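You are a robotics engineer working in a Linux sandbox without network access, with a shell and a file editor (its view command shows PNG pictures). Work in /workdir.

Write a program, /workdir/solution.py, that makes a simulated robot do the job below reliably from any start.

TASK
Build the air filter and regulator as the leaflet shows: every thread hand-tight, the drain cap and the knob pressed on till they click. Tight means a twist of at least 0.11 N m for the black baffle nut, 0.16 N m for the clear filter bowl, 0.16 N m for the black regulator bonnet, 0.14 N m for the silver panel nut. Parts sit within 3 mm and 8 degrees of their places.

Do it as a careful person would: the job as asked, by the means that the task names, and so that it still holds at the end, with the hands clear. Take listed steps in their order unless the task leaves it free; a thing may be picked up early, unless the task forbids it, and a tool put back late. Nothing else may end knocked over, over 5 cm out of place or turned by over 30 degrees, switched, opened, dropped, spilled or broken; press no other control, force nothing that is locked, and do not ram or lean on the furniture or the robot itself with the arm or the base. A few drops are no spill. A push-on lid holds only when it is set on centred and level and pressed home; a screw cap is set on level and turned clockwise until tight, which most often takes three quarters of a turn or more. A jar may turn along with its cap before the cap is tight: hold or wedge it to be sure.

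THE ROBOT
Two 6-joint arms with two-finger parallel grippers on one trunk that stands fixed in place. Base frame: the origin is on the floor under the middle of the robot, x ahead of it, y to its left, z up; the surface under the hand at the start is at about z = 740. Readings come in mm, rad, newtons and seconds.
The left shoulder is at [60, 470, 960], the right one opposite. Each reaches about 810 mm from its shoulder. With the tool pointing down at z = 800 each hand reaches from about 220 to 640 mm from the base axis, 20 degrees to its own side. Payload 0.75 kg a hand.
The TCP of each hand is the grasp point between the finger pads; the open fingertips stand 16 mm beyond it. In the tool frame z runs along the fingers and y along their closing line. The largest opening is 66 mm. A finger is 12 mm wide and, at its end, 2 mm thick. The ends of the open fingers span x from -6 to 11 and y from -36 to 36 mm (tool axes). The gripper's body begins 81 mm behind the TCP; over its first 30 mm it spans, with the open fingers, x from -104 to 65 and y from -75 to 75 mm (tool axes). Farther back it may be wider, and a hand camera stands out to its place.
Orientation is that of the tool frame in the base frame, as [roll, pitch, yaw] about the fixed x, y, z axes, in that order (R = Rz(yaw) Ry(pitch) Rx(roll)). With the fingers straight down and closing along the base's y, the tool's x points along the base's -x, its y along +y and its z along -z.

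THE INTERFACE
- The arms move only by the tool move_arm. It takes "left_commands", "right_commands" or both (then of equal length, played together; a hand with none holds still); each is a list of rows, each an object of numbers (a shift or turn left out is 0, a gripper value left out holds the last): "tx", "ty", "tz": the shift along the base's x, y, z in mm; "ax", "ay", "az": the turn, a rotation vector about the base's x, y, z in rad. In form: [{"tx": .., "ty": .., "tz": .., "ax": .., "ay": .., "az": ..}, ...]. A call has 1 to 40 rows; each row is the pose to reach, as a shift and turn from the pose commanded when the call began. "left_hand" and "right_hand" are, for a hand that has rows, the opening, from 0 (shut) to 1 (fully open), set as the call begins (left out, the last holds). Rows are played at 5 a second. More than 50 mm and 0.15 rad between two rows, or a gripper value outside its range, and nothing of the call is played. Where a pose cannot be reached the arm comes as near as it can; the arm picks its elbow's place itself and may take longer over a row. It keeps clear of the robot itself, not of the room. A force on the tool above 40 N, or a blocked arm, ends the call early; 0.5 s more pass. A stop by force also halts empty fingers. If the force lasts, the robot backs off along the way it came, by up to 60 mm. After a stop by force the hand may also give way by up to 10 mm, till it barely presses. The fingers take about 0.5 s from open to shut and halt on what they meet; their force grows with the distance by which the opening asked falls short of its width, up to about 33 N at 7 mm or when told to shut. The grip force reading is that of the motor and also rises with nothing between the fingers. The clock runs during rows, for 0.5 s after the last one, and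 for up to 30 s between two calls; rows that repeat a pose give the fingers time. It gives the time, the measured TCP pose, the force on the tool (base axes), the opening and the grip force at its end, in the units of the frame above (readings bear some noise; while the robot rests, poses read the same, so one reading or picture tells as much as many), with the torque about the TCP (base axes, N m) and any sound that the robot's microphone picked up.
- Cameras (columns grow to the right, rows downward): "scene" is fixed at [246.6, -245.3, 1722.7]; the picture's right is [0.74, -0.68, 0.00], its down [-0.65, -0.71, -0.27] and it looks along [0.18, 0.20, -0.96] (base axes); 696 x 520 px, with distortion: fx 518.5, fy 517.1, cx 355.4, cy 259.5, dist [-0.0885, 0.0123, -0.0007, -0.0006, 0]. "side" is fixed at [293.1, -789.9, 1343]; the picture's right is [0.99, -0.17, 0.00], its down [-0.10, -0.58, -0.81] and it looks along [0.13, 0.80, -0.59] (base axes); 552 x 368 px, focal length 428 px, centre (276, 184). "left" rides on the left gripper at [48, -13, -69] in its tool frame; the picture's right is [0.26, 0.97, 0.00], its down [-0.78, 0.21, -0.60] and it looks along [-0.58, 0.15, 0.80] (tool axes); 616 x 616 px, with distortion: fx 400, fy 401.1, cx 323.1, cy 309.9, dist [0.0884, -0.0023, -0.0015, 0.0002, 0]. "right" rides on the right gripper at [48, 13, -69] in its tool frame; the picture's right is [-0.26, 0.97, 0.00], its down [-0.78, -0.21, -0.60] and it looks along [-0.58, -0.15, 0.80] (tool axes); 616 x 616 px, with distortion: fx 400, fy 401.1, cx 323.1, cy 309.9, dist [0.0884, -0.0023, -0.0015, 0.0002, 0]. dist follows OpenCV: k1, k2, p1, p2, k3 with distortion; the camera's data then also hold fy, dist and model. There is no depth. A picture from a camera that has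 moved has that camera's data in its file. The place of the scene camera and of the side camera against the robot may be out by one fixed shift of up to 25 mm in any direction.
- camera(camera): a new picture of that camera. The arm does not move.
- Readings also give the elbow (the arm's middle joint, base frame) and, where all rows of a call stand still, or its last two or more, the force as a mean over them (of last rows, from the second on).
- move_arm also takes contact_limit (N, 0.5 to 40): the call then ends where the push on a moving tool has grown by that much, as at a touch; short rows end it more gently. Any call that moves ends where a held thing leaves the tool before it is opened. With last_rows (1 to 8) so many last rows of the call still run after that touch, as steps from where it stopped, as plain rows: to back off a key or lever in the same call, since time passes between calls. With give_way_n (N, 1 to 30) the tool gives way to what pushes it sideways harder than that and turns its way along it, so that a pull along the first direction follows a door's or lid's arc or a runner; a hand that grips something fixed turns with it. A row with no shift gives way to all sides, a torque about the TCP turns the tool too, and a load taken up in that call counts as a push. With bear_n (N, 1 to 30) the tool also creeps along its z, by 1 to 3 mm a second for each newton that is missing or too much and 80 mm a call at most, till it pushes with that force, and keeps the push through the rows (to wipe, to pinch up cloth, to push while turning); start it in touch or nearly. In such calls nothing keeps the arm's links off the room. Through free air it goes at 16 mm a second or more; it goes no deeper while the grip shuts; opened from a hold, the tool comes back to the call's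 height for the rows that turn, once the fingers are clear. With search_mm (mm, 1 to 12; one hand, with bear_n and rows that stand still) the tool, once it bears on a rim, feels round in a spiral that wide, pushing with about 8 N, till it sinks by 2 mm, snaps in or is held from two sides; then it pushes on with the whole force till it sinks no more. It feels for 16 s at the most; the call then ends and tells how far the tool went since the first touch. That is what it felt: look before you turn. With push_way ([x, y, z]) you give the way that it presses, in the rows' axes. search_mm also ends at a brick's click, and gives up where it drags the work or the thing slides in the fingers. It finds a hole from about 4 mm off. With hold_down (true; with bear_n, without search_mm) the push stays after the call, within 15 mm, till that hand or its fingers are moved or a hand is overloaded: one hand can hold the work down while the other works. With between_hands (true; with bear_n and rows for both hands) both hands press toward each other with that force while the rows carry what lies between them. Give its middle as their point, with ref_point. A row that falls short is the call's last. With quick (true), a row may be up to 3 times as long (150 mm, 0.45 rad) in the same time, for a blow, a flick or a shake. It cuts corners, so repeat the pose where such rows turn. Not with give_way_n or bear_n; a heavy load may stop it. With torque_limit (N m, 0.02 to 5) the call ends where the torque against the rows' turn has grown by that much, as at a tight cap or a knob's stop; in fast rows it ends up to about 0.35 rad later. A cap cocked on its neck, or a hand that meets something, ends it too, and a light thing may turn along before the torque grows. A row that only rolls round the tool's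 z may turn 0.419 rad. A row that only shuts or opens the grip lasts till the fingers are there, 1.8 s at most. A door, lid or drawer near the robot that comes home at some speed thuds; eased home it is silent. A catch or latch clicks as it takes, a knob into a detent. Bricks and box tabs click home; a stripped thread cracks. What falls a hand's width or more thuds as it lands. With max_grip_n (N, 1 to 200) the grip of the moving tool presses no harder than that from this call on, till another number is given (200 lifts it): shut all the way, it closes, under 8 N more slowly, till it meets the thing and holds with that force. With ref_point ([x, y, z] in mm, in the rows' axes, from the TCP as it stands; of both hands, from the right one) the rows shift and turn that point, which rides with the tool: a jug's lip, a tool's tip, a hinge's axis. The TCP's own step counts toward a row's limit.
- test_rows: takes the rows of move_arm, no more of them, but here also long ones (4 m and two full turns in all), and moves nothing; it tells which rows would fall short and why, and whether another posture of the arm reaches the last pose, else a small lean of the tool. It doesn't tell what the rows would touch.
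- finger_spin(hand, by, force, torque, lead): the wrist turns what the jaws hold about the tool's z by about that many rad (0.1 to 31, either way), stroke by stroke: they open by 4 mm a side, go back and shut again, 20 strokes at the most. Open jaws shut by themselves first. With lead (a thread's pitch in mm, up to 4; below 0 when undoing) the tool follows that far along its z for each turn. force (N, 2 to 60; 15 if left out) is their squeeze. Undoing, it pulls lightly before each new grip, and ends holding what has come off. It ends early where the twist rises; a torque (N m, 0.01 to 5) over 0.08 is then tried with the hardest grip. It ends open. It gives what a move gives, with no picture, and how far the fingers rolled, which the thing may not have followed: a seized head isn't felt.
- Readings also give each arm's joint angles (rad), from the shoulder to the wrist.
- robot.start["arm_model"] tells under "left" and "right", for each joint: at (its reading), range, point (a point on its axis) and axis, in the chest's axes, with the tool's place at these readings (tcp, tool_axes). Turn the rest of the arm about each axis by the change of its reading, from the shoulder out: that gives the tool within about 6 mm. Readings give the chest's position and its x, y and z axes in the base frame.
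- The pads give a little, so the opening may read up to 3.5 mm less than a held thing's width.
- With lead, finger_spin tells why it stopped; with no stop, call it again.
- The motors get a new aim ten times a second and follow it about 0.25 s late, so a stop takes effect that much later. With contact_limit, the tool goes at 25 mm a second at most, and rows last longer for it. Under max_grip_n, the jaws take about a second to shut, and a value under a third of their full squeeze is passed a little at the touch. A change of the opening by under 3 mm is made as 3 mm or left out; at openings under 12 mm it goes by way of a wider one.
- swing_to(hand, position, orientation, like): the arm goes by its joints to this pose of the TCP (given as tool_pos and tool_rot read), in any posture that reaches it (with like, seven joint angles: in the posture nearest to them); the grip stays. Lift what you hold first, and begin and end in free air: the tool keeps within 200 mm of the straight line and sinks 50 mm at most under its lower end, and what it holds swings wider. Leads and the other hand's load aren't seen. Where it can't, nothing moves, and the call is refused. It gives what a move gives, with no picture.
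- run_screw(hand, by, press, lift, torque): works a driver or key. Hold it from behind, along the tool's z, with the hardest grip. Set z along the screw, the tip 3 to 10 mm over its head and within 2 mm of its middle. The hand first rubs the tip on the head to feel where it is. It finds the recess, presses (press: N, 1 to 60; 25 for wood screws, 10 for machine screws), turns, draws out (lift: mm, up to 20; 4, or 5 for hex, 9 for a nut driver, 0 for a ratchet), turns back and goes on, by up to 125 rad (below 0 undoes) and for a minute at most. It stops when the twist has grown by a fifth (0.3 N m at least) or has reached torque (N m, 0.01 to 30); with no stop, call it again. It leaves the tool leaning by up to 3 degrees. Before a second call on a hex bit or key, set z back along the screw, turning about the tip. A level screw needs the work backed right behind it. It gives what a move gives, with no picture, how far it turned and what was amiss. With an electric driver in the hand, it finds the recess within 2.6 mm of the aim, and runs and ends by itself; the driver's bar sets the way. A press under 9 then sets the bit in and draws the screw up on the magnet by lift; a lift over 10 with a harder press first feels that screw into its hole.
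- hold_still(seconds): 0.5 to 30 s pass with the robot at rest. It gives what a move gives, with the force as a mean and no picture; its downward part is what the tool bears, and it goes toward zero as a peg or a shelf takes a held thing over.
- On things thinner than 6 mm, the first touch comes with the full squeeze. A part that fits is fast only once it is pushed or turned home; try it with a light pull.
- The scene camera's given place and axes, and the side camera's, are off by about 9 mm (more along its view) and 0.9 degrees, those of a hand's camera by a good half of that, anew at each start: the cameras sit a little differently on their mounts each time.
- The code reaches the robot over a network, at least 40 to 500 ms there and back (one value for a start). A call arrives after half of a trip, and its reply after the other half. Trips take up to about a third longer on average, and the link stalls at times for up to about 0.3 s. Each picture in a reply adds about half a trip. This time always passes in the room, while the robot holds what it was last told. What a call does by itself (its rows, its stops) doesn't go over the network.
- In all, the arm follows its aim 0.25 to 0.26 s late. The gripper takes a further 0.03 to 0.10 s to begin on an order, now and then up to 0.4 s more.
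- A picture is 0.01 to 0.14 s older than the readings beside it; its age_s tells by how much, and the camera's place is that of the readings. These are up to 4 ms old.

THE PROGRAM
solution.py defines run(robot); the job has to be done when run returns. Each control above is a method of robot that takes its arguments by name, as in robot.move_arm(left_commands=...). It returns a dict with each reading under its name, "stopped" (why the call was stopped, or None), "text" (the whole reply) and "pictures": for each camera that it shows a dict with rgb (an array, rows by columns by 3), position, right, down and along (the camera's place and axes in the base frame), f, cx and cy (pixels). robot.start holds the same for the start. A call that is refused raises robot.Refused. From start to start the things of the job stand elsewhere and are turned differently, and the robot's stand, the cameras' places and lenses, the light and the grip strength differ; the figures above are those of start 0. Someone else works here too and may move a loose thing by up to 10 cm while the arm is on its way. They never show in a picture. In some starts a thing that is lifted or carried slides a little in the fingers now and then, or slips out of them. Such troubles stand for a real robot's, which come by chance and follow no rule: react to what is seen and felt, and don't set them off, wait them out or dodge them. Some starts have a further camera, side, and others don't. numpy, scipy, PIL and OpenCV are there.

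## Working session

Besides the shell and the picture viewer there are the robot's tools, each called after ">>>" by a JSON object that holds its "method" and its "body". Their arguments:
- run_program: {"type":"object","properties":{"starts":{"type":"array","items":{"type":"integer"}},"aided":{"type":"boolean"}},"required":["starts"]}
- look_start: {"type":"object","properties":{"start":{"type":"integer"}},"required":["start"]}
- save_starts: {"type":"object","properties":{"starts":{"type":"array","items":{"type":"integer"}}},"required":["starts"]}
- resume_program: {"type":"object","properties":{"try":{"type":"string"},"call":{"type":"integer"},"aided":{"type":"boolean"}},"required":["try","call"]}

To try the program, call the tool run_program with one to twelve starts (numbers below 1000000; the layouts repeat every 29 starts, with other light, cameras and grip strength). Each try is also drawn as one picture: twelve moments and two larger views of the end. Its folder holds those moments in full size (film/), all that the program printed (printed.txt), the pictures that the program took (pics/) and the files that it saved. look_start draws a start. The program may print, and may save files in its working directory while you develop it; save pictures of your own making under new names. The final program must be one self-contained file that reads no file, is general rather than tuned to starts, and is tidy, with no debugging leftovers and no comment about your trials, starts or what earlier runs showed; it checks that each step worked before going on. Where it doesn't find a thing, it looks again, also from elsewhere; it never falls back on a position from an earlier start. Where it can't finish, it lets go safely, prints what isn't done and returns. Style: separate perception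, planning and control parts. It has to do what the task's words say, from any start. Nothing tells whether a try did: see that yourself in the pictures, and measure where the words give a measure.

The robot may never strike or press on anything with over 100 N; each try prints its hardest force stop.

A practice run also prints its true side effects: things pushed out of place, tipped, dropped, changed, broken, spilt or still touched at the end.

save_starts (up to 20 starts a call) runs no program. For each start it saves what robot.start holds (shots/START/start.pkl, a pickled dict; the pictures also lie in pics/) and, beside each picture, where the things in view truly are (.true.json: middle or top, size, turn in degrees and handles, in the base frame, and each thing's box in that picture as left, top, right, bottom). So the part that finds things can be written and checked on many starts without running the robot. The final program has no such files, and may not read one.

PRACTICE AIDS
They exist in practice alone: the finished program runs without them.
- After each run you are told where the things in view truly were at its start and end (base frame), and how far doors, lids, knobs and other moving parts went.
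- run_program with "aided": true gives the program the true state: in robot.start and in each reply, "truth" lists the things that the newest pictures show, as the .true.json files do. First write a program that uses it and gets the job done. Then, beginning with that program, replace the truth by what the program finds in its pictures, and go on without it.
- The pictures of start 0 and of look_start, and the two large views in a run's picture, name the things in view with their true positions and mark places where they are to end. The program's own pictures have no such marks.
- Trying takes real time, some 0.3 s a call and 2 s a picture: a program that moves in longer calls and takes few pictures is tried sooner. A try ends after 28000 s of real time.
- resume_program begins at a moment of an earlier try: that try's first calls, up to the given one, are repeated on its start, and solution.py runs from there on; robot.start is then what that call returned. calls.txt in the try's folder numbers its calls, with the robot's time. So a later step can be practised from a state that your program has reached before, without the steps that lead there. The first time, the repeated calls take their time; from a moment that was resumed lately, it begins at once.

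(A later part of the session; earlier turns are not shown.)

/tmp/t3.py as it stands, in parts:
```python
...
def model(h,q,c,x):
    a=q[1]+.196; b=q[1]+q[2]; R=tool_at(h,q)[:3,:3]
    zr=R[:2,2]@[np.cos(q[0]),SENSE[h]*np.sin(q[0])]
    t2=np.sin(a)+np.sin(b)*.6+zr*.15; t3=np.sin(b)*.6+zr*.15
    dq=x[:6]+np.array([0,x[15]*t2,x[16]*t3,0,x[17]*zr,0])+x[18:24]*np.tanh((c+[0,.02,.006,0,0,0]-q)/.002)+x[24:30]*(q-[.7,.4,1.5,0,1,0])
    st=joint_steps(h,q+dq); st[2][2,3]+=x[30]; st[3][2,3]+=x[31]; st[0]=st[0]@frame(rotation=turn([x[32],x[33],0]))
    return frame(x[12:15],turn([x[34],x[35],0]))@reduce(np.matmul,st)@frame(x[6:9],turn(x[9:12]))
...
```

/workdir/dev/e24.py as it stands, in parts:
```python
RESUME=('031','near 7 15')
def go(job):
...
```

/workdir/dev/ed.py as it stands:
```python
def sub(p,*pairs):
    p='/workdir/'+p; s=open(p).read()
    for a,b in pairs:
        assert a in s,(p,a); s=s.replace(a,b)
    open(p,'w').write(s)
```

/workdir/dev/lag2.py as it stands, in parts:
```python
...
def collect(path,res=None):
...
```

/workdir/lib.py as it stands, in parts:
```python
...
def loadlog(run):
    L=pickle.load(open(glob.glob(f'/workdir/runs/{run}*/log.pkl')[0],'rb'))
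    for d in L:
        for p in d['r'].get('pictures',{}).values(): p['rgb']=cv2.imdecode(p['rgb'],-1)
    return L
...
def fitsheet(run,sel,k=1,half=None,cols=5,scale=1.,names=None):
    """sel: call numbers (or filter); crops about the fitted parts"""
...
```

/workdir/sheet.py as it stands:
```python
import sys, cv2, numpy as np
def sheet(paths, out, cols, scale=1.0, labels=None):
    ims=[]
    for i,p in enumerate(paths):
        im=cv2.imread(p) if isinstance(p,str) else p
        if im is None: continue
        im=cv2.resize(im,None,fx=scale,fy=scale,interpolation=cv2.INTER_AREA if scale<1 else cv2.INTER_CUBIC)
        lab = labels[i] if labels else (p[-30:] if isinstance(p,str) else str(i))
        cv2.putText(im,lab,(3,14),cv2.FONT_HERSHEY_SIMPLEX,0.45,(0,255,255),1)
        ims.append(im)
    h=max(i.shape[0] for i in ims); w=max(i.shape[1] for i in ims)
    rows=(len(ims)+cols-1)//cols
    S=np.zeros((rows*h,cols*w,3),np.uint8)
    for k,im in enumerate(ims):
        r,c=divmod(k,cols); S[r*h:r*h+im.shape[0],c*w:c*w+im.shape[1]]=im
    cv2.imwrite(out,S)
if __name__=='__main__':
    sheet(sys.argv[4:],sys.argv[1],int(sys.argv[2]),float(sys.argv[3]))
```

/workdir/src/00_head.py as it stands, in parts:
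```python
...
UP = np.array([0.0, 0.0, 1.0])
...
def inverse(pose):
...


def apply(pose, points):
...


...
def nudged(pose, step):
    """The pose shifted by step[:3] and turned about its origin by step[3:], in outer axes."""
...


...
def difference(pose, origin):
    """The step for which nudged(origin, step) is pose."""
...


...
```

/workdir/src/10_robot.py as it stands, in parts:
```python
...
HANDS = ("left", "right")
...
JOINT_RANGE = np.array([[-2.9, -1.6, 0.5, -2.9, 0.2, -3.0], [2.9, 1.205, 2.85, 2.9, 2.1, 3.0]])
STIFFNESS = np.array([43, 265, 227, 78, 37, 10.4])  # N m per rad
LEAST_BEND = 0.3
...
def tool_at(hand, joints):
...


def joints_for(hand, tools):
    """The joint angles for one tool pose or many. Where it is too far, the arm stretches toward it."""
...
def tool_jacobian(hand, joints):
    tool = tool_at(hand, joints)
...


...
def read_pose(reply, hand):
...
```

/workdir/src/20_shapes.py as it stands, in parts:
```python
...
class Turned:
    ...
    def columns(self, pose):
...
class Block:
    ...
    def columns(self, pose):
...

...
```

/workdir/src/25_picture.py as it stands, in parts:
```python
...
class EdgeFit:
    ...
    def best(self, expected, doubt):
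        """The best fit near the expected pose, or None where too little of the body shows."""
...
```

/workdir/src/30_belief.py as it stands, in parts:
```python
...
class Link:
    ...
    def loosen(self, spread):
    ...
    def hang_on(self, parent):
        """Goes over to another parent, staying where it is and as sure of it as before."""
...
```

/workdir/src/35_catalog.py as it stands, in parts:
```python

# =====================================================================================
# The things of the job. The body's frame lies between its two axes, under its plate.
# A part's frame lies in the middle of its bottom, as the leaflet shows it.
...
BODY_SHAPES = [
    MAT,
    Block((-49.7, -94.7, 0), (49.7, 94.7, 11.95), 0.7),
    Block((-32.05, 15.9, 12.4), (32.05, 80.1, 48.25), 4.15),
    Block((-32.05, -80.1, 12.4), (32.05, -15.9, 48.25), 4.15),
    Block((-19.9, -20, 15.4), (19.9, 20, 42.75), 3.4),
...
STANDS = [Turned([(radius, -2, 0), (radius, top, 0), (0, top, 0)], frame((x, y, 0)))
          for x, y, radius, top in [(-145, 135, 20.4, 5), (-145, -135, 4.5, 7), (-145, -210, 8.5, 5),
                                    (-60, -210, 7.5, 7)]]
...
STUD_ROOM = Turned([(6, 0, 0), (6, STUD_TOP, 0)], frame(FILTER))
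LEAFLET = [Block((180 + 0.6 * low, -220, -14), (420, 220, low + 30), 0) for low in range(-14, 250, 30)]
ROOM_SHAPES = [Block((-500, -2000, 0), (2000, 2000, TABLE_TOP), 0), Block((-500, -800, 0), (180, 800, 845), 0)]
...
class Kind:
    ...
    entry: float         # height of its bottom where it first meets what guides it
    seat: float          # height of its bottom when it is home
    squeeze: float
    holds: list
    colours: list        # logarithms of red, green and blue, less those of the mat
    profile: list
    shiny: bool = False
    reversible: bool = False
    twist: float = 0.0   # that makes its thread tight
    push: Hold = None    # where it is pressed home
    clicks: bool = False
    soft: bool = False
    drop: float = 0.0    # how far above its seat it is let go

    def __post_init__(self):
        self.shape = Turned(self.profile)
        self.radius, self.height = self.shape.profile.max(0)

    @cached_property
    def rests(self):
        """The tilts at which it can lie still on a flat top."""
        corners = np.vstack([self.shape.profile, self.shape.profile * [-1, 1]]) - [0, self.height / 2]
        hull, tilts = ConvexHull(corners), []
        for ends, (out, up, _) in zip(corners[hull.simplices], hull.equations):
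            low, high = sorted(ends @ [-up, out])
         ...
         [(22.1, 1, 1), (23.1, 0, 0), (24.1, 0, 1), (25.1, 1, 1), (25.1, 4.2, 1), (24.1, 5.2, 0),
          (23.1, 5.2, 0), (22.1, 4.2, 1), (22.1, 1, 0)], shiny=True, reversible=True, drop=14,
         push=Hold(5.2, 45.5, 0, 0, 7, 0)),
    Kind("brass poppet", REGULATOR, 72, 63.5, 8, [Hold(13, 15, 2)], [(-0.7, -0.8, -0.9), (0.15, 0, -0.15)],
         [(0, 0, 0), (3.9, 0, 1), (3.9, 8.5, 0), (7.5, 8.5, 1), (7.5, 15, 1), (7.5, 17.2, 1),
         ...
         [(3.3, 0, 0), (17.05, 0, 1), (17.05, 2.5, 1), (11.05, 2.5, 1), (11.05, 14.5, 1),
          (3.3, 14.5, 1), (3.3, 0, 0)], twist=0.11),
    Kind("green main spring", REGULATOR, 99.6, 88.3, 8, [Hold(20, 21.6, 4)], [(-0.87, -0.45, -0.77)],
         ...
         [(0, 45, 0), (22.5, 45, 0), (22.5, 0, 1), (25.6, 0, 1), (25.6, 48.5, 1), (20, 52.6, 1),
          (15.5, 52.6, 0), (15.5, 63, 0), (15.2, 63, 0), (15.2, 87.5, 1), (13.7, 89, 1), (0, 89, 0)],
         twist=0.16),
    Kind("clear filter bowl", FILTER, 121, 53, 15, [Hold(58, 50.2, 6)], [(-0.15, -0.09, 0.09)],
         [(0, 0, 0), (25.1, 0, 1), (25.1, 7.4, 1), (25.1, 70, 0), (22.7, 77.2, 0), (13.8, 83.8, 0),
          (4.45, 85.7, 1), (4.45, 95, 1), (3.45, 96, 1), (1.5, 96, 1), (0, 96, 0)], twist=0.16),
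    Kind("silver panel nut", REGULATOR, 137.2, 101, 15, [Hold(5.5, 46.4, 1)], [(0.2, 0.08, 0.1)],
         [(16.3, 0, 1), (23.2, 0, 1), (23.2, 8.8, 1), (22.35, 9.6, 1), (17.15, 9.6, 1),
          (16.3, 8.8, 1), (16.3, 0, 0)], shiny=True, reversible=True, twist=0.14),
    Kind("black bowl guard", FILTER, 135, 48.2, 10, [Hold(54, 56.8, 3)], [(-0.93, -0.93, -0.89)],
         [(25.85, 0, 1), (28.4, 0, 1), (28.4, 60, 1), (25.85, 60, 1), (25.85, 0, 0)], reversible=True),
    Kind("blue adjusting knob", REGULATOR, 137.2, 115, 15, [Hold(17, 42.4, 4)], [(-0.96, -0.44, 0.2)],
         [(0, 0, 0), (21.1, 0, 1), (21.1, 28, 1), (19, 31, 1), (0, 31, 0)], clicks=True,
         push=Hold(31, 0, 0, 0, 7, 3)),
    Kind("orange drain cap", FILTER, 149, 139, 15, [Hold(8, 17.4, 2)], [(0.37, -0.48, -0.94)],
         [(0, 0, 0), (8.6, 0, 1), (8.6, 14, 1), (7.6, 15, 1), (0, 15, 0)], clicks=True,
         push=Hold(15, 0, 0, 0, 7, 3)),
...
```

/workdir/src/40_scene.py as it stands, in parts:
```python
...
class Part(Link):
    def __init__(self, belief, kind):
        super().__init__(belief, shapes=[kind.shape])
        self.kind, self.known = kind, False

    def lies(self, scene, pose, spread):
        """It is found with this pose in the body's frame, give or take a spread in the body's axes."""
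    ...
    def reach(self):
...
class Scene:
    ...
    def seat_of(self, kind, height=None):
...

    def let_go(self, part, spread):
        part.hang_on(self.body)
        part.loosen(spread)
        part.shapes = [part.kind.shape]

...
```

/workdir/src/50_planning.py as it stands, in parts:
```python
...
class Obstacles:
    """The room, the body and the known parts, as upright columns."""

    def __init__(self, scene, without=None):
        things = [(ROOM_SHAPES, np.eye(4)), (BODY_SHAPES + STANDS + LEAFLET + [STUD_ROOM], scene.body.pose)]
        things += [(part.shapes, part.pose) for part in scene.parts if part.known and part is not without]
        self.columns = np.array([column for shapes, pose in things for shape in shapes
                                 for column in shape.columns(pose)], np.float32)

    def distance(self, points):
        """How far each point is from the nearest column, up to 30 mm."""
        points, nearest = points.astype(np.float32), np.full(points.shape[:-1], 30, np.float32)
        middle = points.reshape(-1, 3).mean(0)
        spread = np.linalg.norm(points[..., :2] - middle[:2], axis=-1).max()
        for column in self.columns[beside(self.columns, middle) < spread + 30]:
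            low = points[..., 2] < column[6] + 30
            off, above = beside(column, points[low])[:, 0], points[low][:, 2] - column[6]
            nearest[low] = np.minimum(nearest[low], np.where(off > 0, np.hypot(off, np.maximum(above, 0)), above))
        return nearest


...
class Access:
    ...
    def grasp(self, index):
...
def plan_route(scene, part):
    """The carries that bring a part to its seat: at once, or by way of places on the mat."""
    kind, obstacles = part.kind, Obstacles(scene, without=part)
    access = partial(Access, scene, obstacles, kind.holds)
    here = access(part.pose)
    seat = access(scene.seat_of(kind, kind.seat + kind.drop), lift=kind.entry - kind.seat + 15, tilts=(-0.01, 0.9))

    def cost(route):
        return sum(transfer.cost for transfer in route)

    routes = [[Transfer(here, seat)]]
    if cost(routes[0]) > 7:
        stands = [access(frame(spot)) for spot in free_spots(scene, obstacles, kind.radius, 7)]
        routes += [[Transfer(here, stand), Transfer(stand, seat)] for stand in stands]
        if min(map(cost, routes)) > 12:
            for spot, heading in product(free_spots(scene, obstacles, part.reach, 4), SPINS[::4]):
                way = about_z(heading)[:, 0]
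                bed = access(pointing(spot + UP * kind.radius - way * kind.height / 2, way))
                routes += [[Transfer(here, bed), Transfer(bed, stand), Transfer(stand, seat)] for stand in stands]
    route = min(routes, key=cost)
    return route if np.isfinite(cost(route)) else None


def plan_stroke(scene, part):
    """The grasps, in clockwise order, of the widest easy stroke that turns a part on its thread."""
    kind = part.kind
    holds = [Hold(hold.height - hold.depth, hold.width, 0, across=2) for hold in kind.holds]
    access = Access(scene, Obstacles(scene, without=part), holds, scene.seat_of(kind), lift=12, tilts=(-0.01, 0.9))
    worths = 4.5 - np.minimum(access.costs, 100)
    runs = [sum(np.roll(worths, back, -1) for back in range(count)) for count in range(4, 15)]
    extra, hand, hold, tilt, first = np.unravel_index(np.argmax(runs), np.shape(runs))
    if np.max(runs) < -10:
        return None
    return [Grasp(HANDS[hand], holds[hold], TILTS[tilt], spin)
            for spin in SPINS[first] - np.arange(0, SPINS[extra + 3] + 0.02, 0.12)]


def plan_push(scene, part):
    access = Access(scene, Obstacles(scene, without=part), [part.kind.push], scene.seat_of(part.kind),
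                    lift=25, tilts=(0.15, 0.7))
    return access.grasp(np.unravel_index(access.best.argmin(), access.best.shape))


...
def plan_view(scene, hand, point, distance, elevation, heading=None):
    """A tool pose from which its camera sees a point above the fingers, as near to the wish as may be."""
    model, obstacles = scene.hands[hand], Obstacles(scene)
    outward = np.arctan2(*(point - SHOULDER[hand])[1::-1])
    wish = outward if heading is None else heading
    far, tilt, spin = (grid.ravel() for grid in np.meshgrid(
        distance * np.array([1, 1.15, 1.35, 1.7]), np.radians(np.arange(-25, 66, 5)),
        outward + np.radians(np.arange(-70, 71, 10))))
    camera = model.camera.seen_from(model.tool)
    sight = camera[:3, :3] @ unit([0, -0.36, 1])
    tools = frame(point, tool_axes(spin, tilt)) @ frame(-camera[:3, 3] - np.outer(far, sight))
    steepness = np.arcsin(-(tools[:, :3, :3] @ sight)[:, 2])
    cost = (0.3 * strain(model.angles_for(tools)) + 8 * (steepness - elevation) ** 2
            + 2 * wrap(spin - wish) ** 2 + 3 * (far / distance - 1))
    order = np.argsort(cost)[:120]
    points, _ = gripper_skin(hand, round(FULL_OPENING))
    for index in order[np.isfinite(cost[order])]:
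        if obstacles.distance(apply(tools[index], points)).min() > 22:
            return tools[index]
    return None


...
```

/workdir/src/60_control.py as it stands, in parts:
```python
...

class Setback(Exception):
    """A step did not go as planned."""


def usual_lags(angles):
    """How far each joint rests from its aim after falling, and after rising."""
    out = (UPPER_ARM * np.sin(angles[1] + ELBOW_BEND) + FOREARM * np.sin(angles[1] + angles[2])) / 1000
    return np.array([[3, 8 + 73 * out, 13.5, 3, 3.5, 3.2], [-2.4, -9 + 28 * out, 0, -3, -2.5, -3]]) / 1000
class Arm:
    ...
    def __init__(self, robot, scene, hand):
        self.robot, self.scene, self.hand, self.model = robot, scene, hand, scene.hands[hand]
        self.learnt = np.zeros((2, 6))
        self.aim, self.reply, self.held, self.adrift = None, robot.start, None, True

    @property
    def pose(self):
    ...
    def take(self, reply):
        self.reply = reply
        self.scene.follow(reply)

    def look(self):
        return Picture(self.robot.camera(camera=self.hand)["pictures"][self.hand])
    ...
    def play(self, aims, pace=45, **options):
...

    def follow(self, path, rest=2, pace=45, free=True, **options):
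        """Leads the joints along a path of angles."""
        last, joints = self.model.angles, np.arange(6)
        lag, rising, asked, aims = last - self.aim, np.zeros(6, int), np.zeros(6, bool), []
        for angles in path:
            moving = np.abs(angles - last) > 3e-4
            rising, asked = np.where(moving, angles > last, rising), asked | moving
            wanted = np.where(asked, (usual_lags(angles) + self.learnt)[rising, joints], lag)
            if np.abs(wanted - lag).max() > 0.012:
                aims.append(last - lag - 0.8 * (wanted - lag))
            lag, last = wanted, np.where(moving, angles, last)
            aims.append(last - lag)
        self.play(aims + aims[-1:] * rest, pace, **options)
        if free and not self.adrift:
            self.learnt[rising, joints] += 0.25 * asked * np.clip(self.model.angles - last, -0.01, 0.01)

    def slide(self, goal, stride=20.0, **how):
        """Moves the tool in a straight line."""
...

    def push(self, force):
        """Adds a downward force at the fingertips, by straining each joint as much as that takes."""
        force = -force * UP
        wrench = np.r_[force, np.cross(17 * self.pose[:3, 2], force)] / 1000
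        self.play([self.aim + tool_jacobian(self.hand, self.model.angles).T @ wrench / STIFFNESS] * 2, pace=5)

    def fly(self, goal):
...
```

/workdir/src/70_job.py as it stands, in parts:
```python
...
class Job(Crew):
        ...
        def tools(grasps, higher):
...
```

View /workdir/start0/pics/000_side.png

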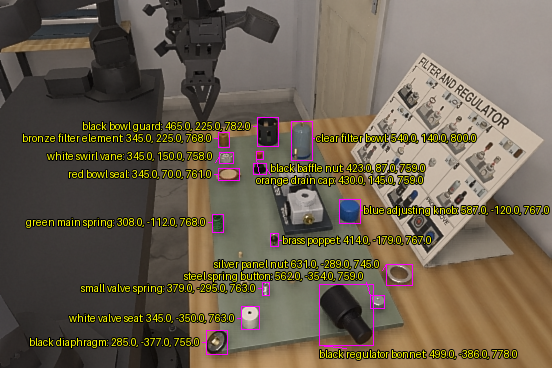

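```bash
cd /workdir; cat > dev/press1.py <<'EOF'
from lib import *
L=loadlog('036')
K=np.array([43,265,330,78,105,16.])
for lo,hi in ((1003,1020),(1063,1074)):
    cmd=None
    for d in L:
        if 'n' not in d or not lo<=d['n']<hi or d['f']!='move_arm': continue
        r=d['r']; T=read_pose(r,'right'); q=joints_for('right',T); J=tool_jacobian('right',q)
        W=np.r_[np.array(r['right_ft_force'])/1000,r['right_wrist_torque']]
        rows=d['k']['right_commands']; step=np.array(list(rows[-1].values()))
        if cmd is None: cmd=tool_at('right',q-usual_lags(q)[0]); 
        else: cmd=nudged(cmd,step)
        a=joints_for('right',cmd)
        print(d['n'],len(rows),'q',np.round(q*1000-(q0 if d['n']>lo and 'q0' in dir() else 0),0),'tau',np.round(-J.T@W,2),'K(a-q+sag)',np.round(K*(a-q+usual_lags(q).mean(0)),2), r['right_ft_force'])
        if d['n']==lo or 'q0' not in dir(): q0=q*1000
    del q0
print(L[-1]['r']['text'][:1500])
EOF
python3 - < dev/press1.py
```

```text
1003 3 q [ 694.  621. 1140.  -24. 1144.  -30.] tau [ 0.12  2.44  2.01 -0.01  0.53 -0.04] K(a-q+sag) [-0.12 -5.34 -2.23 -0.23 -0.32 -0.05] [2.2, 1.6, 4.5]
1005 7 q [  4.  -1.  21.  -7. -20.   8.] tau [0.03 0.22 3.95 0.01 3.05 0.02] K(a-q+sag) [ -0.29 -15.08  -5.92   0.28   0.12  -0.17] [13.3, 10.8, -0.6]
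1006 3 q [  5.  -2.  23.  -7. -16.   9.] tau [-0.12 -0.7   0.27  0.01  0.66  0.02] K(a-q+sag) [ -0.33 -13.45  -4.69   0.32   0.04  -0.18] [1.9, 1.8, -1.9]
1007 3 q [  5.  -4.  27.  -6. -17.   9.] tau [0.03 1.57 3.57 0.11 2.47 0.05] K(a-q+sag) [ -0.32 -11.58  -3.76   0.19   0.56  -0.2 ] [8.6, 6.9, 1.4]
1008 3 q [  5.  -6.  30.  -6. -19.  10.] tau [-0.44  2.03  4.   -0.03  2.61  0.02] K(a-q+sag) [-0.33 -9.61 -3.03  0.2   1.12 -0.2 ] [8.5, 8.0, 2.2]
1009 3 q [  5.  -8.  33.  -5. -17.   8.] tau [ 0.36  3.74  5.32  0.14  3.   -0.03] K(a-q+sag) [-0.3  -7.76 -2.02  0.18  1.33 -0.17] [10.3, 7.7, 5.1]
1010 3 q [  4. -12.  42.  -5. -18.   8.] tau [ 0.16  6.41  8.29  0.06  4.07 -0.03] K(a-q+sag) [-0.28 -5.13 -2.68  0.18  1.85 -0.16] [15.1, 12.1, 10.1]
1011 3 q [  5. -12.  41.  -6. -13.   9.] tau [0.29 6.42 6.38 0.27 2.72 0.03] K(a-q+sag) [-0.32 -3.85 -0.46  0.23  1.66 -0.19] [8.4, 6.2, 10.2]
1012 3 q [  5. -12.  42.  -6.  -7.   8.] tau [-0.11  6.16  5.76  0.09  2.34  0.02] K(a-q+sag) [-0.31 -2.41  1.06  0.23  1.42 -0.17] [6.3, 5.4, 9.8]
1013 3 q [  5. -12.  41.  -5.  -3.   8.] tau [0.12 7.98 6.37 0.13 2.1  0.01] K(a-q+sag) [-0.3  -1.19  3.35  0.17  1.32 -0.17] [4.9, 3.7, 13.2]
1014 3 q [  5. -12.  43.  -6.  -3.   9.] tau [-0.39  9.63  9.2   0.02  3.63  0.01] K(a-q+sag) [-0.31  0.28  4.81  0.27  1.69 -0.18] [10.7, 9.7, 15.8]
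1015 3 q [  5. -13.  44.  -6.  -3.   9.] tau [ 0.21 11.43  9.25  0.09  3.03 -0.04] K(a-q+sag) [-0.31  1.78  6.4   0.28  2.11 -0.18] [7.6, 5.8, 19.1]
1016 3 q [  5. -14.  47.  -6.  -7.   9.] tau [ 0.17 13.24 11.16  0.09  3.79 -0.08] K(a-q+sag) [-0.3   3.59  7.31  0.28  2.83 -0.18] [10.3, 8.2, 22.2]
1017 3 q [  5. -14.  47.  -5.  -5.  11.] tau [ 0.01 17.15 15.85  0.24  6.   -0.  ] K(a-q+sag) [-0.3   5.02  9.26  0.24  2.95 -0.21] [18.0, 14.8, 28.4]
1018 3 q [  4. -15.  47.  -5.  -5.  10.] tau [ 0.66 15.58 11.81  0.35  3.52 -0.01] K(a-q+sag) [-0.29  6.49 11.13  0.24  3.29 -0.21] [8.0, 5.0, 26.2]
1019 8 q [  5. -14.  31.  -5. -15.   9.] tau [ 0.27 -2.09 -1.96  0.01 -0.85 -0.01] K(a-q+sag) [ -0.31 -11.69  -9.23   0.16  -0.41  -0.19] [-1.8, -2.1, -3.2]
1063 3 q [ 803.  674. 1068.   18.  908. -111.] tau [0.25 2.44 1.87 0.04 0.52 0.02] K(a-q+sag) [-0.12 -5.41 -2.23 -0.23 -0.32 -0.05] [1.8, 1.2, 4.2]
1065 6 q [ -3.   4.  14.   3. -22.  -4.] tau [ 0.01  4.77  3.85 -0.05  1.29 -0.04] K(a-q+sag) [-0.38 -5.4  -2.09 -0.08 -0.   -0.03] [3.2, 3.4, 7.8]
1066 3 q [ -3.   2.  19.   2. -29.  -4.] tau [-0.74  8.89  7.75 -0.27  3.   -0.02] K(a-q+sag) [-0.37 -3.6  -1.22 -0.04  1.52 -0.03] [6.7, 8.7, 14.0]
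1067 3 q [ -3.   2.  20.   1. -26.  -3.] tau [-0.29  9.23  7.3  -0.11  2.78 -0.  ] K(a-q+sag) [-0.37 -2.02  1.24  0.01  2.09 -0.06] [4.4, 5.3, 14.0]
1068 3 q [ -4.   3.  18.   2. -17.  -4.] tau [-0.36 10.42  8.09 -0.15  2.96  0.  ] K(a-q+sag) [-0.33 -0.77  4.43 -0.11  1.91 -0.04] [4.6, 5.6, 16.0]
1069 3 q [ -4.  -1.  21.   3. -13.  -3.] tau [ 0.07 10.89  7.   -0.05  2.    0.01] K(a-q+sag) [-0.32  1.57  5.71 -0.19  2.3  -0.05] [0.3, 0.1, 16.9]
1070 3 q [-4. -1. 20.  3. -8. -3.] tau [-0.02 12.51  9.44 -0.07  3.44 -0.05] K(a-q+sag) [-0.32  3.06  8.44 -0.16  2.48 -0.06] [4.7, 5.1, 19.0]
1071 3 q [-4. -2. 22.  3. -8. -3.] tau [-0.1  17.22 15.38 -0.17  6.42 -0.01] K(a-q+sag) [-0.32  4.74 10.33 -0.18  3.36 -0.06] [14.9, 15.7, 26.2]
1072 3 q [-4. -2. 21.  1.  5. -2.] tau [ 0.38 16.95 11.35 -0.09  3.42 -0.04] K(a-q+sag) [-0.32  6.46 13.12 -0.06  2.69 -0.07] [2.4, 1.6, 26.4]
1073 3 q [-4. -4. 20.  2.  6. -4.] tau [-0.73  0.36 -0.96 -0.22 -0.81 -0.04] K(a-q+sag) [-0.33  8.28 15.91 -0.17  3.41 -0.04] [-5.0, -3.4, 0.6]
time_s: 1742.8
left_tool_pos: [289.7, 379.0, 1020.3]
left_tool_rot: [-3.106, 0.189, 2.812]
left_ft_force: [1.0, 0.8, 0.8]
left_wrist_torque: [-0.06, 0.08, -0.01]
left_grip_width: 30.9
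left_grasp_force: 0.1
left_joint angles: [0.353, -0.489, 0.0, 2.182, 0.031, 1.262, 0.01]
left_elbow: [-22.9, 499.9, 1253.0]
right_tool_pos: [488.7, -24.8, 924.0]
right_tool_rot: [-3.105, 0.468, -2.227]
right_ft_force: [-5.0, -3.4, 0.6]
right_wrist_torque: [0.16, -0.12, -0.04]
right_grip_width: 2.7
right_grasp_force: 0.3
right_joint angles: [0.799, 0.67, 0.0, 1.087, 0.021, 0.915, -0.115]
right_elbow: [222.9, -303.1, 1157.9]
right joints allow a turn about the tool's z of: [3.142, -2.793]
chest position: [-0.1, 0.0, 960.1]
chest axes: [[1.0, 0.0, 0.0001], [0.0, 1.0, 0.0], [-0.0001, 0.0, 1.0]]
stops so far: 1, the hardest at 40 N
stopped in row 3 (right hand): the force on the tool passed its limit at 40 N (the readings are from after the stop); the commanded pose is now the measured one
```

```bash
cd /workdir; cat dev/lag2.py; cat dev/plan1.py
```

```text
from lib import *
def collect(path,res=None):
    L=pickle.load(open(path+'/log.pkl','rb')); out=[]; cmd={}; prev={}
    if res:
        n,st,first=pickle.load(open(glob.glob('runs/%s*/checks.pkl'%res[0])[0],'rb'))[res[1]]
        cmd={h:tool_at(h,st['arms'][h][0]['aim']) for h in HANDS}
    for d in L:
        r,k=d['r'],d['k']
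        if d['f']=='swing_to': cmd[k['hand']]=frame(k['position'],Rotation.from_euler('xyz',k['orientation']).as_matrix())
        if d['f']=='move_arm':
            for h in HANDS:
                if h+'_commands' not in k or h not in cmd: continue
                if r['stopped'] or 'out of reach' in r['text']: del cmd[h]; continue
                R=np.array([list(x.values()) for x in k[h+'_commands']]); A=joints_for(h,np.array([cmd[h]]+[nudged(cmd[h],x) for x in R])); cmd[h]=nudged(cmd[h],R[-1])
                q=joints_for(h,read_pose(r,h))
                if len(R)>3 and np.abs(R[-1]-R[-3]).max()<1e-9 and r[h+'_grasp_force']<2 and h+'_hand' not in k:
                    D=np.diff(A,axis=0)[-3]; out.append((h,q,q-A[-1],D,q-prev.get(h,q)))
        if 'left_tool_pos' in r: prev={h:joints_for(h,read_pose(r,h)) for h in HANDS}
    return out
def feats(h,q):
    J=tool_jacobian(h,q); T=tool_at(h,q)
    lever=lambda p:(J[:3]+np.cross(J[3:].T,T[:3,:3]@p).T)[2]/1000
    return -lever(np.array([0,0,-120.])),-(lever(np.array([100.,0,-120]))-lever(np.array([0,0,-120.]))),(305.85*np.sin(q[1]+.196)+300*np.sin(q[1]+q[2]))/1000
def fit(D,name):
    F=[feats(h,q) for h,q,*_ in D]; lag=1000*np.array([d[2] for d in D]); S=np.array([d[3] for d in D]); M=np.array([d[4] for d in D]); row=[]
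    for j in range(6):
        ok=(np.abs(S[:,j])>.002)&(np.sign(S[:,j])==np.sign(M[:,j]))&(np.abs(M[:,j])>.005); s=-np.sign(S[ok,j]); g=np.array([f[0][j] for f in F])[ok]; x=np.array([f[1][j] for f in F])[ok]
        A={0:np.c_[s],1:np.c_[s,g,s*np.abs(g),s*0+1],2:np.c_[s,g,s*np.abs(g),s*0+1],3:np.c_[s,g,x],4:np.c_[s,g,x],5:np.c_[s,x]}[j]
        c=np.linalg.lstsq(A,lag[ok,j],rcond=None)[0]
        old=np.array([usual_lags(d[1])[int(d[3][j]>0),j] for d in D])[ok]*1000
        row.append('%s %.1f/%.1f'%(np.round(c,1).tolist(),np.std(lag[ok,j]-A@c),np.sqrt(np.mean((lag[ok,j]-old)**2))))
    print(name,len(D),' | '.join(row))
from lib import *
def setup(s):
    t=truth(s); sc=Scene(start(s)); o=np.array(t['clear filter bowl']['centre'][:2])-[540,190]
    sc.body.put(None,frame((490+o[0],-15+o[1],754)),0)
    for p in sc.parts: p.put(None,truth_pose(t[p.kind.name],p.kind),0); p.known=True
    return sc,o
def sweep(starts,thr=6.5):
  for s in starts:
    sc,o=setup(s); out=[]; t0=time.time()
    for p in sc.parts:
        r=plan_route(sc,p); nm=p.kind.name.split()[-2][:2]+p.kind.name.split()[-1][:4]
        if r is None: out.append(nm+':NONE')
        elif len(r)>1 or r[0].cost>thr: out.append(nm+':'+'>'.join('%s%d/%.0f'%(x.take.hand[0],round(np.degrees(x.take.tilt)),x.cost) for x in r))
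        p.put(None,sc.seat_of(p.kind),0)
    print(s,o,'%.0fs'%(time.time()-t0),' '.join(out),flush=True)
```

```bash
cd /workdir; cat > dev/lag3.py <<'EOF'
from lib import *
exec(open('dev/lag2.py').read().split('def feats')[0].replace("out.append((h,q,q-A[-1],D,q-prev.get(h,q)))","out.append((h,q,q-A[-1],D,q-prev.get(h,q),np.linalg.norm(r[h+'_ft_force'])))"))
sets=[collect('runs/036_start0',('034','on')),collect('runs/034_start0',('031','near 7 15'))]+[collect(p) for p in sorted(glob.glob('runs/026*'))[:6]]+[collect('runs/025_start0',('024',2))]
print([len(s) for s in sets])
def sim(g,c,clip=0.01,gf=None):
    E=[];EF=[]
    for D in sets:
        learnt={h:np.zeros((2,6)) for h in HANDS}; j=np.arange(6)
        for h,q,lag,S,M,F in D:
            ok=(np.abs(M)>.002)&(np.sign(S)==np.sign(M)); up=(S>0).astype(int)
            e=(lag-usual_lags(q)[up,j]-learnt[h][up,j])*ok
            far=np.abs(M).max()>0.15
            (EF if far else E).append(np.linalg.norm((tool_jacobian(h,q)@e)[:3]))
            k=gf if far and gf is not None else g
            learnt[h][up,j]+=k*np.clip(e,-clip,clip); learnt[h][1-up,j]+=c*k*np.clip(e,-clip,clip)
    return 'near %d rms %.2f p90 %.2f | far rms %.2f'%(len(E),np.sqrt(np.mean(np.square(E))),np.percentile(E,90),np.sqrt(np.mean(np.square(EF))))
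for g,c,gf in [(0,0,0),(.25,0,None),(.5,0,None),(.25,.5,None),(.4,.5,None),(.5,.5,None),(.7,.5,None),(.4,.5,.7),(.4,1,.7),(.3,.5,.5),(.25,-.5,None)]: print(g,c,gf,sim(g,c,gf=gf))
EOF
python3 - < dev/lag3.py
```

```text
[79, 21, 13, 13, 13, 13, 13, 13, 28]
0 0 0 near 48 rms 2.54 p90 3.76 | far rms 2.00
0.25 0 None near 48 rms 2.44 p90 3.86 | far rms 1.97
0.5 0 None near 48 rms 2.58 p90 3.91 | far rms 2.09
0.25 0.5 None near 48 rms 2.43 p90 3.89 | far rms 1.98
0.4 0.5 None near 48 rms 2.48 p90 3.73 | far rms 2.04
0.5 0.5 None near 48 rms 2.53 p90 3.68 | far rms 2.09
0.7 0.5 None near 48 rms 2.67 p90 3.75 | far rms 2.21
0.4 0.5 0.7 near 48 rms 2.72 p90 4.02 | far rms 2.20
0.4 1 0.7 near 48 rms 2.65 p90 3.96 | far rms 2.40
0.3 0.5 0.5 near 48 rms 2.59 p90 3.88 | far rms 2.08
0.25 -0.5 None near 48 rms 2.49 p90 3.67 | far rms 2.00
```

```bash
cd /workdir; grep -h "pick" runs/0{18,23,25,27,29,30,34,36}*/printed.txt | cut -c1-150 | head -24; cat dev/e14.py | head -40; grep -n -i "seal\|press" runs/024*/printed.txt | head -20
```

```text
  60 pick [-0.9 -1.6 -3.2 -0.6  0.5  0. ]
  91 pick [-0.  -0.1  0.3 -0.  -0.   0.4]
  124 pick [ 0.   0.2 -0.7 -0.   0.1 -0. ]
  161 pick [0.  0.1 0.4 0.1 0.1 0. ]
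  196 pick [-0.  -0.9  0.8 -0.2 -0.   0.1]
  61 pick [ 0.2  0.3  1.9  0.2 -0.   0. ]
  125 pick [-0.  -1.   0.  -0.2  0.1  0.1]
  158 pick [ 0.8 -0.5  0.3 -0.2  0.   0.3]
  194 pick [0.9 0.9 0.5 0.1 0.  0.2]
  230 pick [-0.5 -0.5  0.  -0.4 -0.  -0.1]
  268 pick [ 0.   1.  -0.2  0.   0.3  0.2]
  302 pick [-0.  -0.3 -0.2 -0.   0.2  0.1]
  271 pick [ 0.6  0.8 -0.1] width 11.9 13.8 [True] [ 0.1  0.1 -0.5  0.1 -0.7 -0. ]
  308 pick [-0.5  0.2 -1.3] width 31.3 22.1 [True] [-0.6  0.2  0.1 -0.2 -0.6  0.1]
  468 pick [-0.3 -0.1  0.5] width 21.2 21.6 [True] [-0.2  0.   0.3 -0.1  0.6  0. ]
  505 pick [-0.2  0.   0.6] width 20.7 22.1 [True] [ 0.5 -0.   0.3  0.1  0.  -0. ]
  541 pick [ 1.3 -1.   0.5] width 29.8 30.4 [True] [ 0.9  0.3 -0.7 -0.2  0.2  0.1]
  662 pick [ 0.8  1.4 -1.4] width 48.8 50.2 [True] [-0.2 -0.5 -0.3  0.5 -0.3 -0.3]
  785 pick [-0.9 -0.5 -2.4] width 45.6 46.4 [True] [-0.5 -0.1 -0.2  0.2 -0.5 -0. ]
  935 pick [-1.6  0.1 -1.7] width 55.6 56.8 [True] [ 0.2 -0.2 -0.3  0.2  0.2 -0.2]
  975 pick [-1.9 -0.3 -2.4] width 41.1 42.4 [True] [ 0.  -0.3 -0.2  0.7 -0.2 -0.5]
  1036 pick [ 1.7 -0.1  1.1] width 17.0 17.4 [True] [-0.   0.1 -0.3  0.2  0.3 -0.1]
RESUME=('023',2)
def run(robot):
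    job=begin(robot,RESUME)
    try: go(job)
    except Setback as e: print(e)
    finally: job.robot.save()
def go(job):
    sc=job.scene; p=sc.parts[1]; arm=job.arms['right']; h=job.other(arm)
    def at(z): return frame(apply(sc.body.pose,FILTER+UP*z),tool_axes(np.radians(48),np.radians(25)))@frame((-7.0,0,-17))
    arm.slide(shifted(arm.pose,UP*50)); arm.set_fingers(45.5); arm.fly(at(80)); job.look(arm,p); job.look(h,p)
    arm.slide(at(69)); job.look(arm,p); job.trace(arm.model.opening,difference(arm.pose,at(69)))
    for z in (65,62,59,56,53,50,47):
        arm.slide(at(z),stride=2,free=False); p.loosen((1,1,3,.05,.05,0)); s=job.look(arm,p)+job.look(h,p)
        job.trace(z,difference(arm.pose,at(z))[:3],arm.reply['right_ft_force'],s,job.off(p))
    arm.slide(at(80)); p.loosen((1,1,1,.02,.02,0)); job.trace(job.look(arm,p)+job.look(h,p),job.off(p)); check(job,2)
```

```bash
cd /workdir; cat > /tmp/a.py <<'EOF'
from lib import *
L=loadlog('030')
for d in L:
    if 300<=d.get('n',0)<=330 and d['f']!='camera': print(d['n'],d['f'],{k:v for k,v in d['k'].items() if 'commands' not in k},d['r']['left_grip_width'],d['r']['left_grasp_force'],end=' | ')
print()
for run in ('023','025'):
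    L=loadlog(run)
    print(run,[(d['n'],h[0],d['k']['max_grip_n'],d['r'][h+'_grip_width']) for d in L for h in HANDS if d['k'].get(h+'_hand')==0])
fitsheet('030',[305,308],k=3,half=90,cols=2)
EOF
python3 - < /tmp/a.py; tail -12 runs/024*/printed.txt | cut -c1-160
```

```text
301 move_arm {} 36.0 0.0 | 303 move_arm {} 36.0 0.1 | 305 move_arm {} 36.0 0.1 | 306 move_arm {'left_hand': 0.0, 'max_grip_n': 15} 31.3 16.4 | 307 move_arm {} 31.3 16.3 | 309 move_arm {} 31.3 16.1 | 310 move_arm {'right_hand': 1.0, 'max_grip_n': 200} 31.3 16.0 | 311 move_arm {} 31.3 16.6 | 314 move_arm {} 31.3 15.7 | 317 move_arm {} 31.3 16.4 | 320 move_arm {} 31.3 16.1 | 323 move_arm {} 31.3 16.2 | 326 move_arm {'left_hand': 0.546969696969697, 'max_grip_n': 200} 36.4 0.1 | 327 move_arm {} 36.4 0.0 | 
023 [(62, 'r', 10, 2.2)]
025 [(126, 'r', 8, 15.1), (159, 'l', 8, 32.5), (195, 'r', 8, 27.0), (231, 'l', 8, 24.5)]
resumed [np.float64(0.1), np.float64(0.1)]
  91 45.2 [-1.1  1.4  2.2  0.3  0.1 -0.5]
  94 65 [-1.7  0.4 -0.5] [-3.7, -4.9, 3.7] [True, True] [-0.7 -0.5 58.2 -2.7 -3.3]
  97 62 [0.9 0.8 1.9] [-5.7, -4.5, 2.2] [True, True] [-0.1 -0.2 57.3 -3.6 -4.1]
  100 59 [0.8 0.4 2.6] [0.3, 0.3, 3.7] [True, True] [ 0.1  0.  55.2 -7.4 -8.1]
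  103 56 [0.5 0.2 4.2] [-4.8, -5.6, 6.4] [True, True] [  0.3   0.4  53.9  -9.5 -10.8]
  106 53 [0.9 0.6 5.1] [-1.6, -2.9, 7.9] [True, True] [ 0.9  0.8 50.7 -9.6 -9.2]
  109 50 [1.5 1.2 3.9] [1.7, 2.8, 6.4] [True, True] [ 0.3  0.1 48.8 -9.8 -7.7]
  112 47 [1.6 1.2 6.5] [2.4, 2.6, 10.8] [True, False] [ 0.3  0.3 47.5 -7.7 -7.6]
  115 [True, True] [ 0.2  0.1 47.5 -5.5 -5.4]
CHECK 2 115
```

View /workdir/v/a.png

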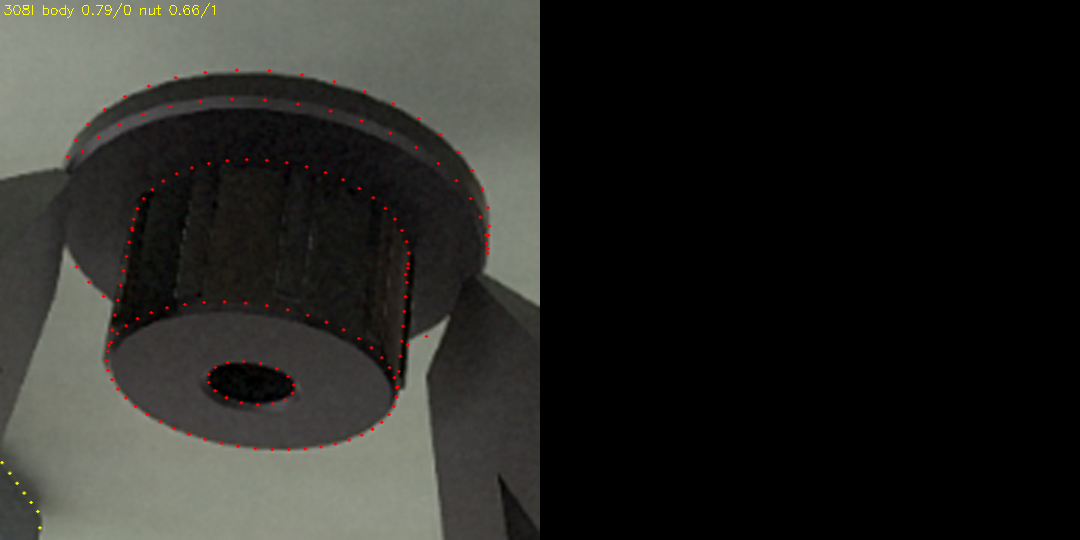

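```bash
cd /workdir; ls runs/030_start0; grep -h "baffle nut" runs/030_start0/*.py runs/030_start0/printed.txt| cut -c1-200; cat > /tmp/a.py <<'EOF'
from lib import *
L=loadlog('030')
for d in L:
    if d.get('n') in (304,308):
        f=d['fits'][-1]; T,o=f['tools']['left']; P=inverse(f['parts'][7])@T
        print(d['n'],o,apply(P,[(7.2,0,17),(-2.55,0,16.8),(3.3,0,15)]).round(1).tolist(), np.degrees(np.arccos(-P[2,2])))
L=loadlog('025')
for d in L[::-1]:
    if 'truth' in d['r']:
        t=[t for t in d['r']['truth'] if t['name']=='red bowl seal']
        if t: print(d['n'],t); break
EOF
python3 - < /tmp/a.py
```

```text
calls.txt
checks.pkl
film
film.png
log.pkl
pics
printed.txt
solution.py
    Kind("black baffle nut", FILTER, 116.2, 106.2, 15, [Hold(8.5, 22.1, 2)], [(-1.34, -1.42, -1.3)],
black baffle nut 1 left [ 30. 340. 310.]
304 36.0 [[-1.9, 0.1, 8.7], [5.9, -2.7, 13.8], [0.3, -0.7, 12.4]] 30.28390856463708
308 31.3 [[-3.3, -0.0, 2.7], [5.0, -0.0, 7.7], [-0.9, -0.0, 6.3]] 29.805213973633283
280 [{'name': 'red bowl seal', 'centre': [490.0, -18.0, 804.0], 'size': [50.0, 50.0, 5.0], 'yaw': -108.0, 'tilt': 0, 'foot_top_z': [802.0, 807.0]}]
```

```bash
cd /workdir; cp -r src /tmp/src_before_ctx8; cat > /tmp/e.py <<'EOF'
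exec(open('dev/ed.py').read())
sub('src/10_robot.py',("[43, 265, 227, 78, 37, 10.4]","[43, 265, 300, 78, 105, 16]"))
sub('src/35_catalog.py',
("""    twist: float = 0.0   # that makes its thread tight
    push: Hold = None    # where it is pressed home
    clicks: bool = False
    soft: bool = False
    drop: float = 0.0    # how far above its seat it is let go
""","""    soft: bool = False
    proud: float = 0.0   # how far above its seat it stays when it is only set on
    twist: float = 0.0   # that makes its thread tight
    push: Hold = None    # where it is pressed home
    clicks: bool = False
"""),
("reversible=True, drop=14,","reversible=True, proud=12.8,"),
("72, 63.5, 8,","72, 63.2, 8,"),
("(3.3, 14.5, 1), (3.3, 0, 0)], twist=0.11)","(3.3, 14.5, 1), (3.3, 0, 0)], proud=5.8, twist=0.11)"),
("(0, 89, 0)],\n         twist=0.16)","(0, 89, 0)],\n         proud=3.8, twist=0.16)"),
("FILTER, 121, 53, 15,","FILTER, 121, 53.3, 15,"),
("(0, 96, 0)], twist=0.16)","(0, 96, 0)], proud=4.8, twist=0.16)"),
("137.2, 101, 15,","137.2, 97.3, 15,"),
("reversible=True, twist=0.14)","reversible=True, proud=4.9, twist=0.14)"),
("FILTER, 135, 48.2, 10,","FILTER, 135, 48.2, 6,"),
("137.2, 115, 15,","137.2, 110.5, 15,"),
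("(0, 31, 0)], clicks=True,","(0, 31, 0)], proud=1.5, clicks=True,"),
("149, 139, 15,","149.3, 139.2, 15,"),
("(0, 15, 0)], clicks=True,","(0, 15, 0)], proud=1.5, clicks=True,"),
)
sub('src/40_scene.py',
("""        self.kind, self.known = kind, False
""","""        self.kind, self.known = kind, False
        self.on = self.home = False
"""),
("""    def let_go(self, part, spread):
        part.hang_on(self.body)
        part.loosen(spread)
""","""    def let_go(self, part, spread):
        part.hang_on(self.body)
        part.loosen(spread)
"""))
sub('src/50_planning.py',
('''    """The room, the body and the known parts, as upright columns."""

    def __init__(self, scene, without=None):
        things = [(ROOM_SHAPES, np.eye(4)), (BODY_SHAPES + STANDS + LEAFLET + [STUD_ROOM], scene.body.pose)]
        things += [(part.shapes, part.pose) for part in scene.parts if part.known and part is not without]
''','''    """The room, the body and the known parts, as upright columns. Some parts may be thought of as built in."""

    def __init__(self, scene, without=(), built=()):
        things = [(ROOM_SHAPES, np.eye(4)), (BODY_SHAPES + STANDS + LEAFLET + [STUD_ROOM], scene.body.pose)]
        things += [(part.shapes, scene.seat_of(part.kind) if part in built else part.pose)
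                   for part in scene.parts if part in built or part.known and part not in without]
'''),
("Obstacles(scene, without=part)","Obstacles(scene, [part])"),
("kind.seat + kind.drop","kind.seat + kind.proud"),
("""    order = np.argsort(cost)[:120]
""","""    order = np.argsort(cost)
"""),
("""            return tools[index]
    return None
""","""            return tools[index]
    raise Setback("no camera can be brought to look there")
"""),
("""    if np.max(runs) < -10:
        return None
""","""    if np.max(runs) < -50:
        raise Setback("there is no room to turn it")
"""),
("""    return access.grasp(np.unravel_index(access.best.argmin(), access.best.shape))
""","""    if np.isinf(access.best.min()):
        raise Setback("there is no room to press it")
    return access.grasp(np.unravel_index(access.best.argmin(), access.best.shape))
"""))
sub('src/60_control.py',
('''class Setback(Exception):
    """A step did not go as planned."""


''',''),
("def follow(self, path, rest=2, pace=45, free=True, **options):\n        \"\"\"Leads the joints along a path of angles.\"\"\"",
 "def follow(self, path, rest=2, pace=45, learn=0.25, **options):\n        \"\"\"Leads the joints along a path of angles. Nothing should be learnt from one that ends in touch.\"\"\""),
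("""        if free and not self.adrift:
            self.learnt[rising, joints] += 0.25 * asked * np.clip(self.model.angles - last, -0.01, 0.01)
""","""        if not self.adrift:
            self.learnt[rising, joints] += learn * asked * np.clip(self.model.angles - last, -0.01, 0.01)
"""),
('''    def push(self, force):
        """Adds a downward force at the fingertips, by straining each joint as much as that takes."""
        force = -force * UP
        wrench = np.r_[force, np.cross(17 * self.pose[:3, 2], force)] / 1000
        self.play([self.aim + tool_jacobian(self.hand, self.model.angles).T @ wrench / STIFFNESS] * 2, pace=5)
''','''    def reach(self, goal):
        """Slides through free air until the tool is very near the goal."""
        for _ in range(4):
            self.slide(goal, stride=8, learn=0.7)
            self.trace("miss", difference(self.pose, goal)[:3])
            if np.linalg.norm(difference(self.pose, goal)[:3]) < 0.8:
                break

    def push(self, force, point, over):
        """Adds a downward force at a point of the tool, by straining each joint as much as that
        takes, and steers the point back over a place."""
        jacobian = tool_jacobian(self.hand, self.model.angles)
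        wrench = -force / 1000 * np.r_[UP, np.cross(self.pose[:3, :3] @ point, UP)]
        astray = np.r_[(apply(self.pose, point) - over)[:2], np.zeros(4)]
        self.play([self.aim + jacobian.T @ wrench / STIFFNESS - 0.5 * np.linalg.solve(jacobian, astray)] * 3, pace=4)
'''),
("""        self.reply = reply
        self.scene.follow(reply)
""","""        self.reply = reply
        self.clicked |= any(sound in reply["text"] for sound in ("heard: snap", "heard: click"))
        self.scene.follow(reply)
"""),
("robot.start, None, True\n","robot.start, None, True\n        self.clicked = False\n"))
sub('src/00_head.py',('''# =====================================================================================
# Geometry''','''
class Setback(Exception):
    """A step did not go as planned."""


# =====================================================================================
# Geometry'''))
EOF
python3 /tmp/e.py; grep -h "heard" runs/*/printed.txt | sed 's/^!! [0-9]* //' | cut -c1-100 | sort | uniq -c | sort -rn | head; grep -h "left the tool" runs/*/printed.txt | head -3 | cut -c1-300
```

```text
      1 move_arm heard: thud
      1 move_arm heard: snap
!! 62 move_arm stopped in row 6 (right hand): the held thing left the tool; the commanded pose is now the measured one ['stopped in row 6 (right hand): the held thing left the tool; the commanded pose is now the measured one']
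!! 62 move_arm stopped in row 7 (right hand): the held thing left the tool; the commanded pose is now the measured one ['stopped in row 7 (right hand): the held thing left the tool; the commanded pose is now the measured one']
<run_path>.Setback: stopped in row 7 (right hand): the held thing left the tool; the commanded pose is now the measured one
```

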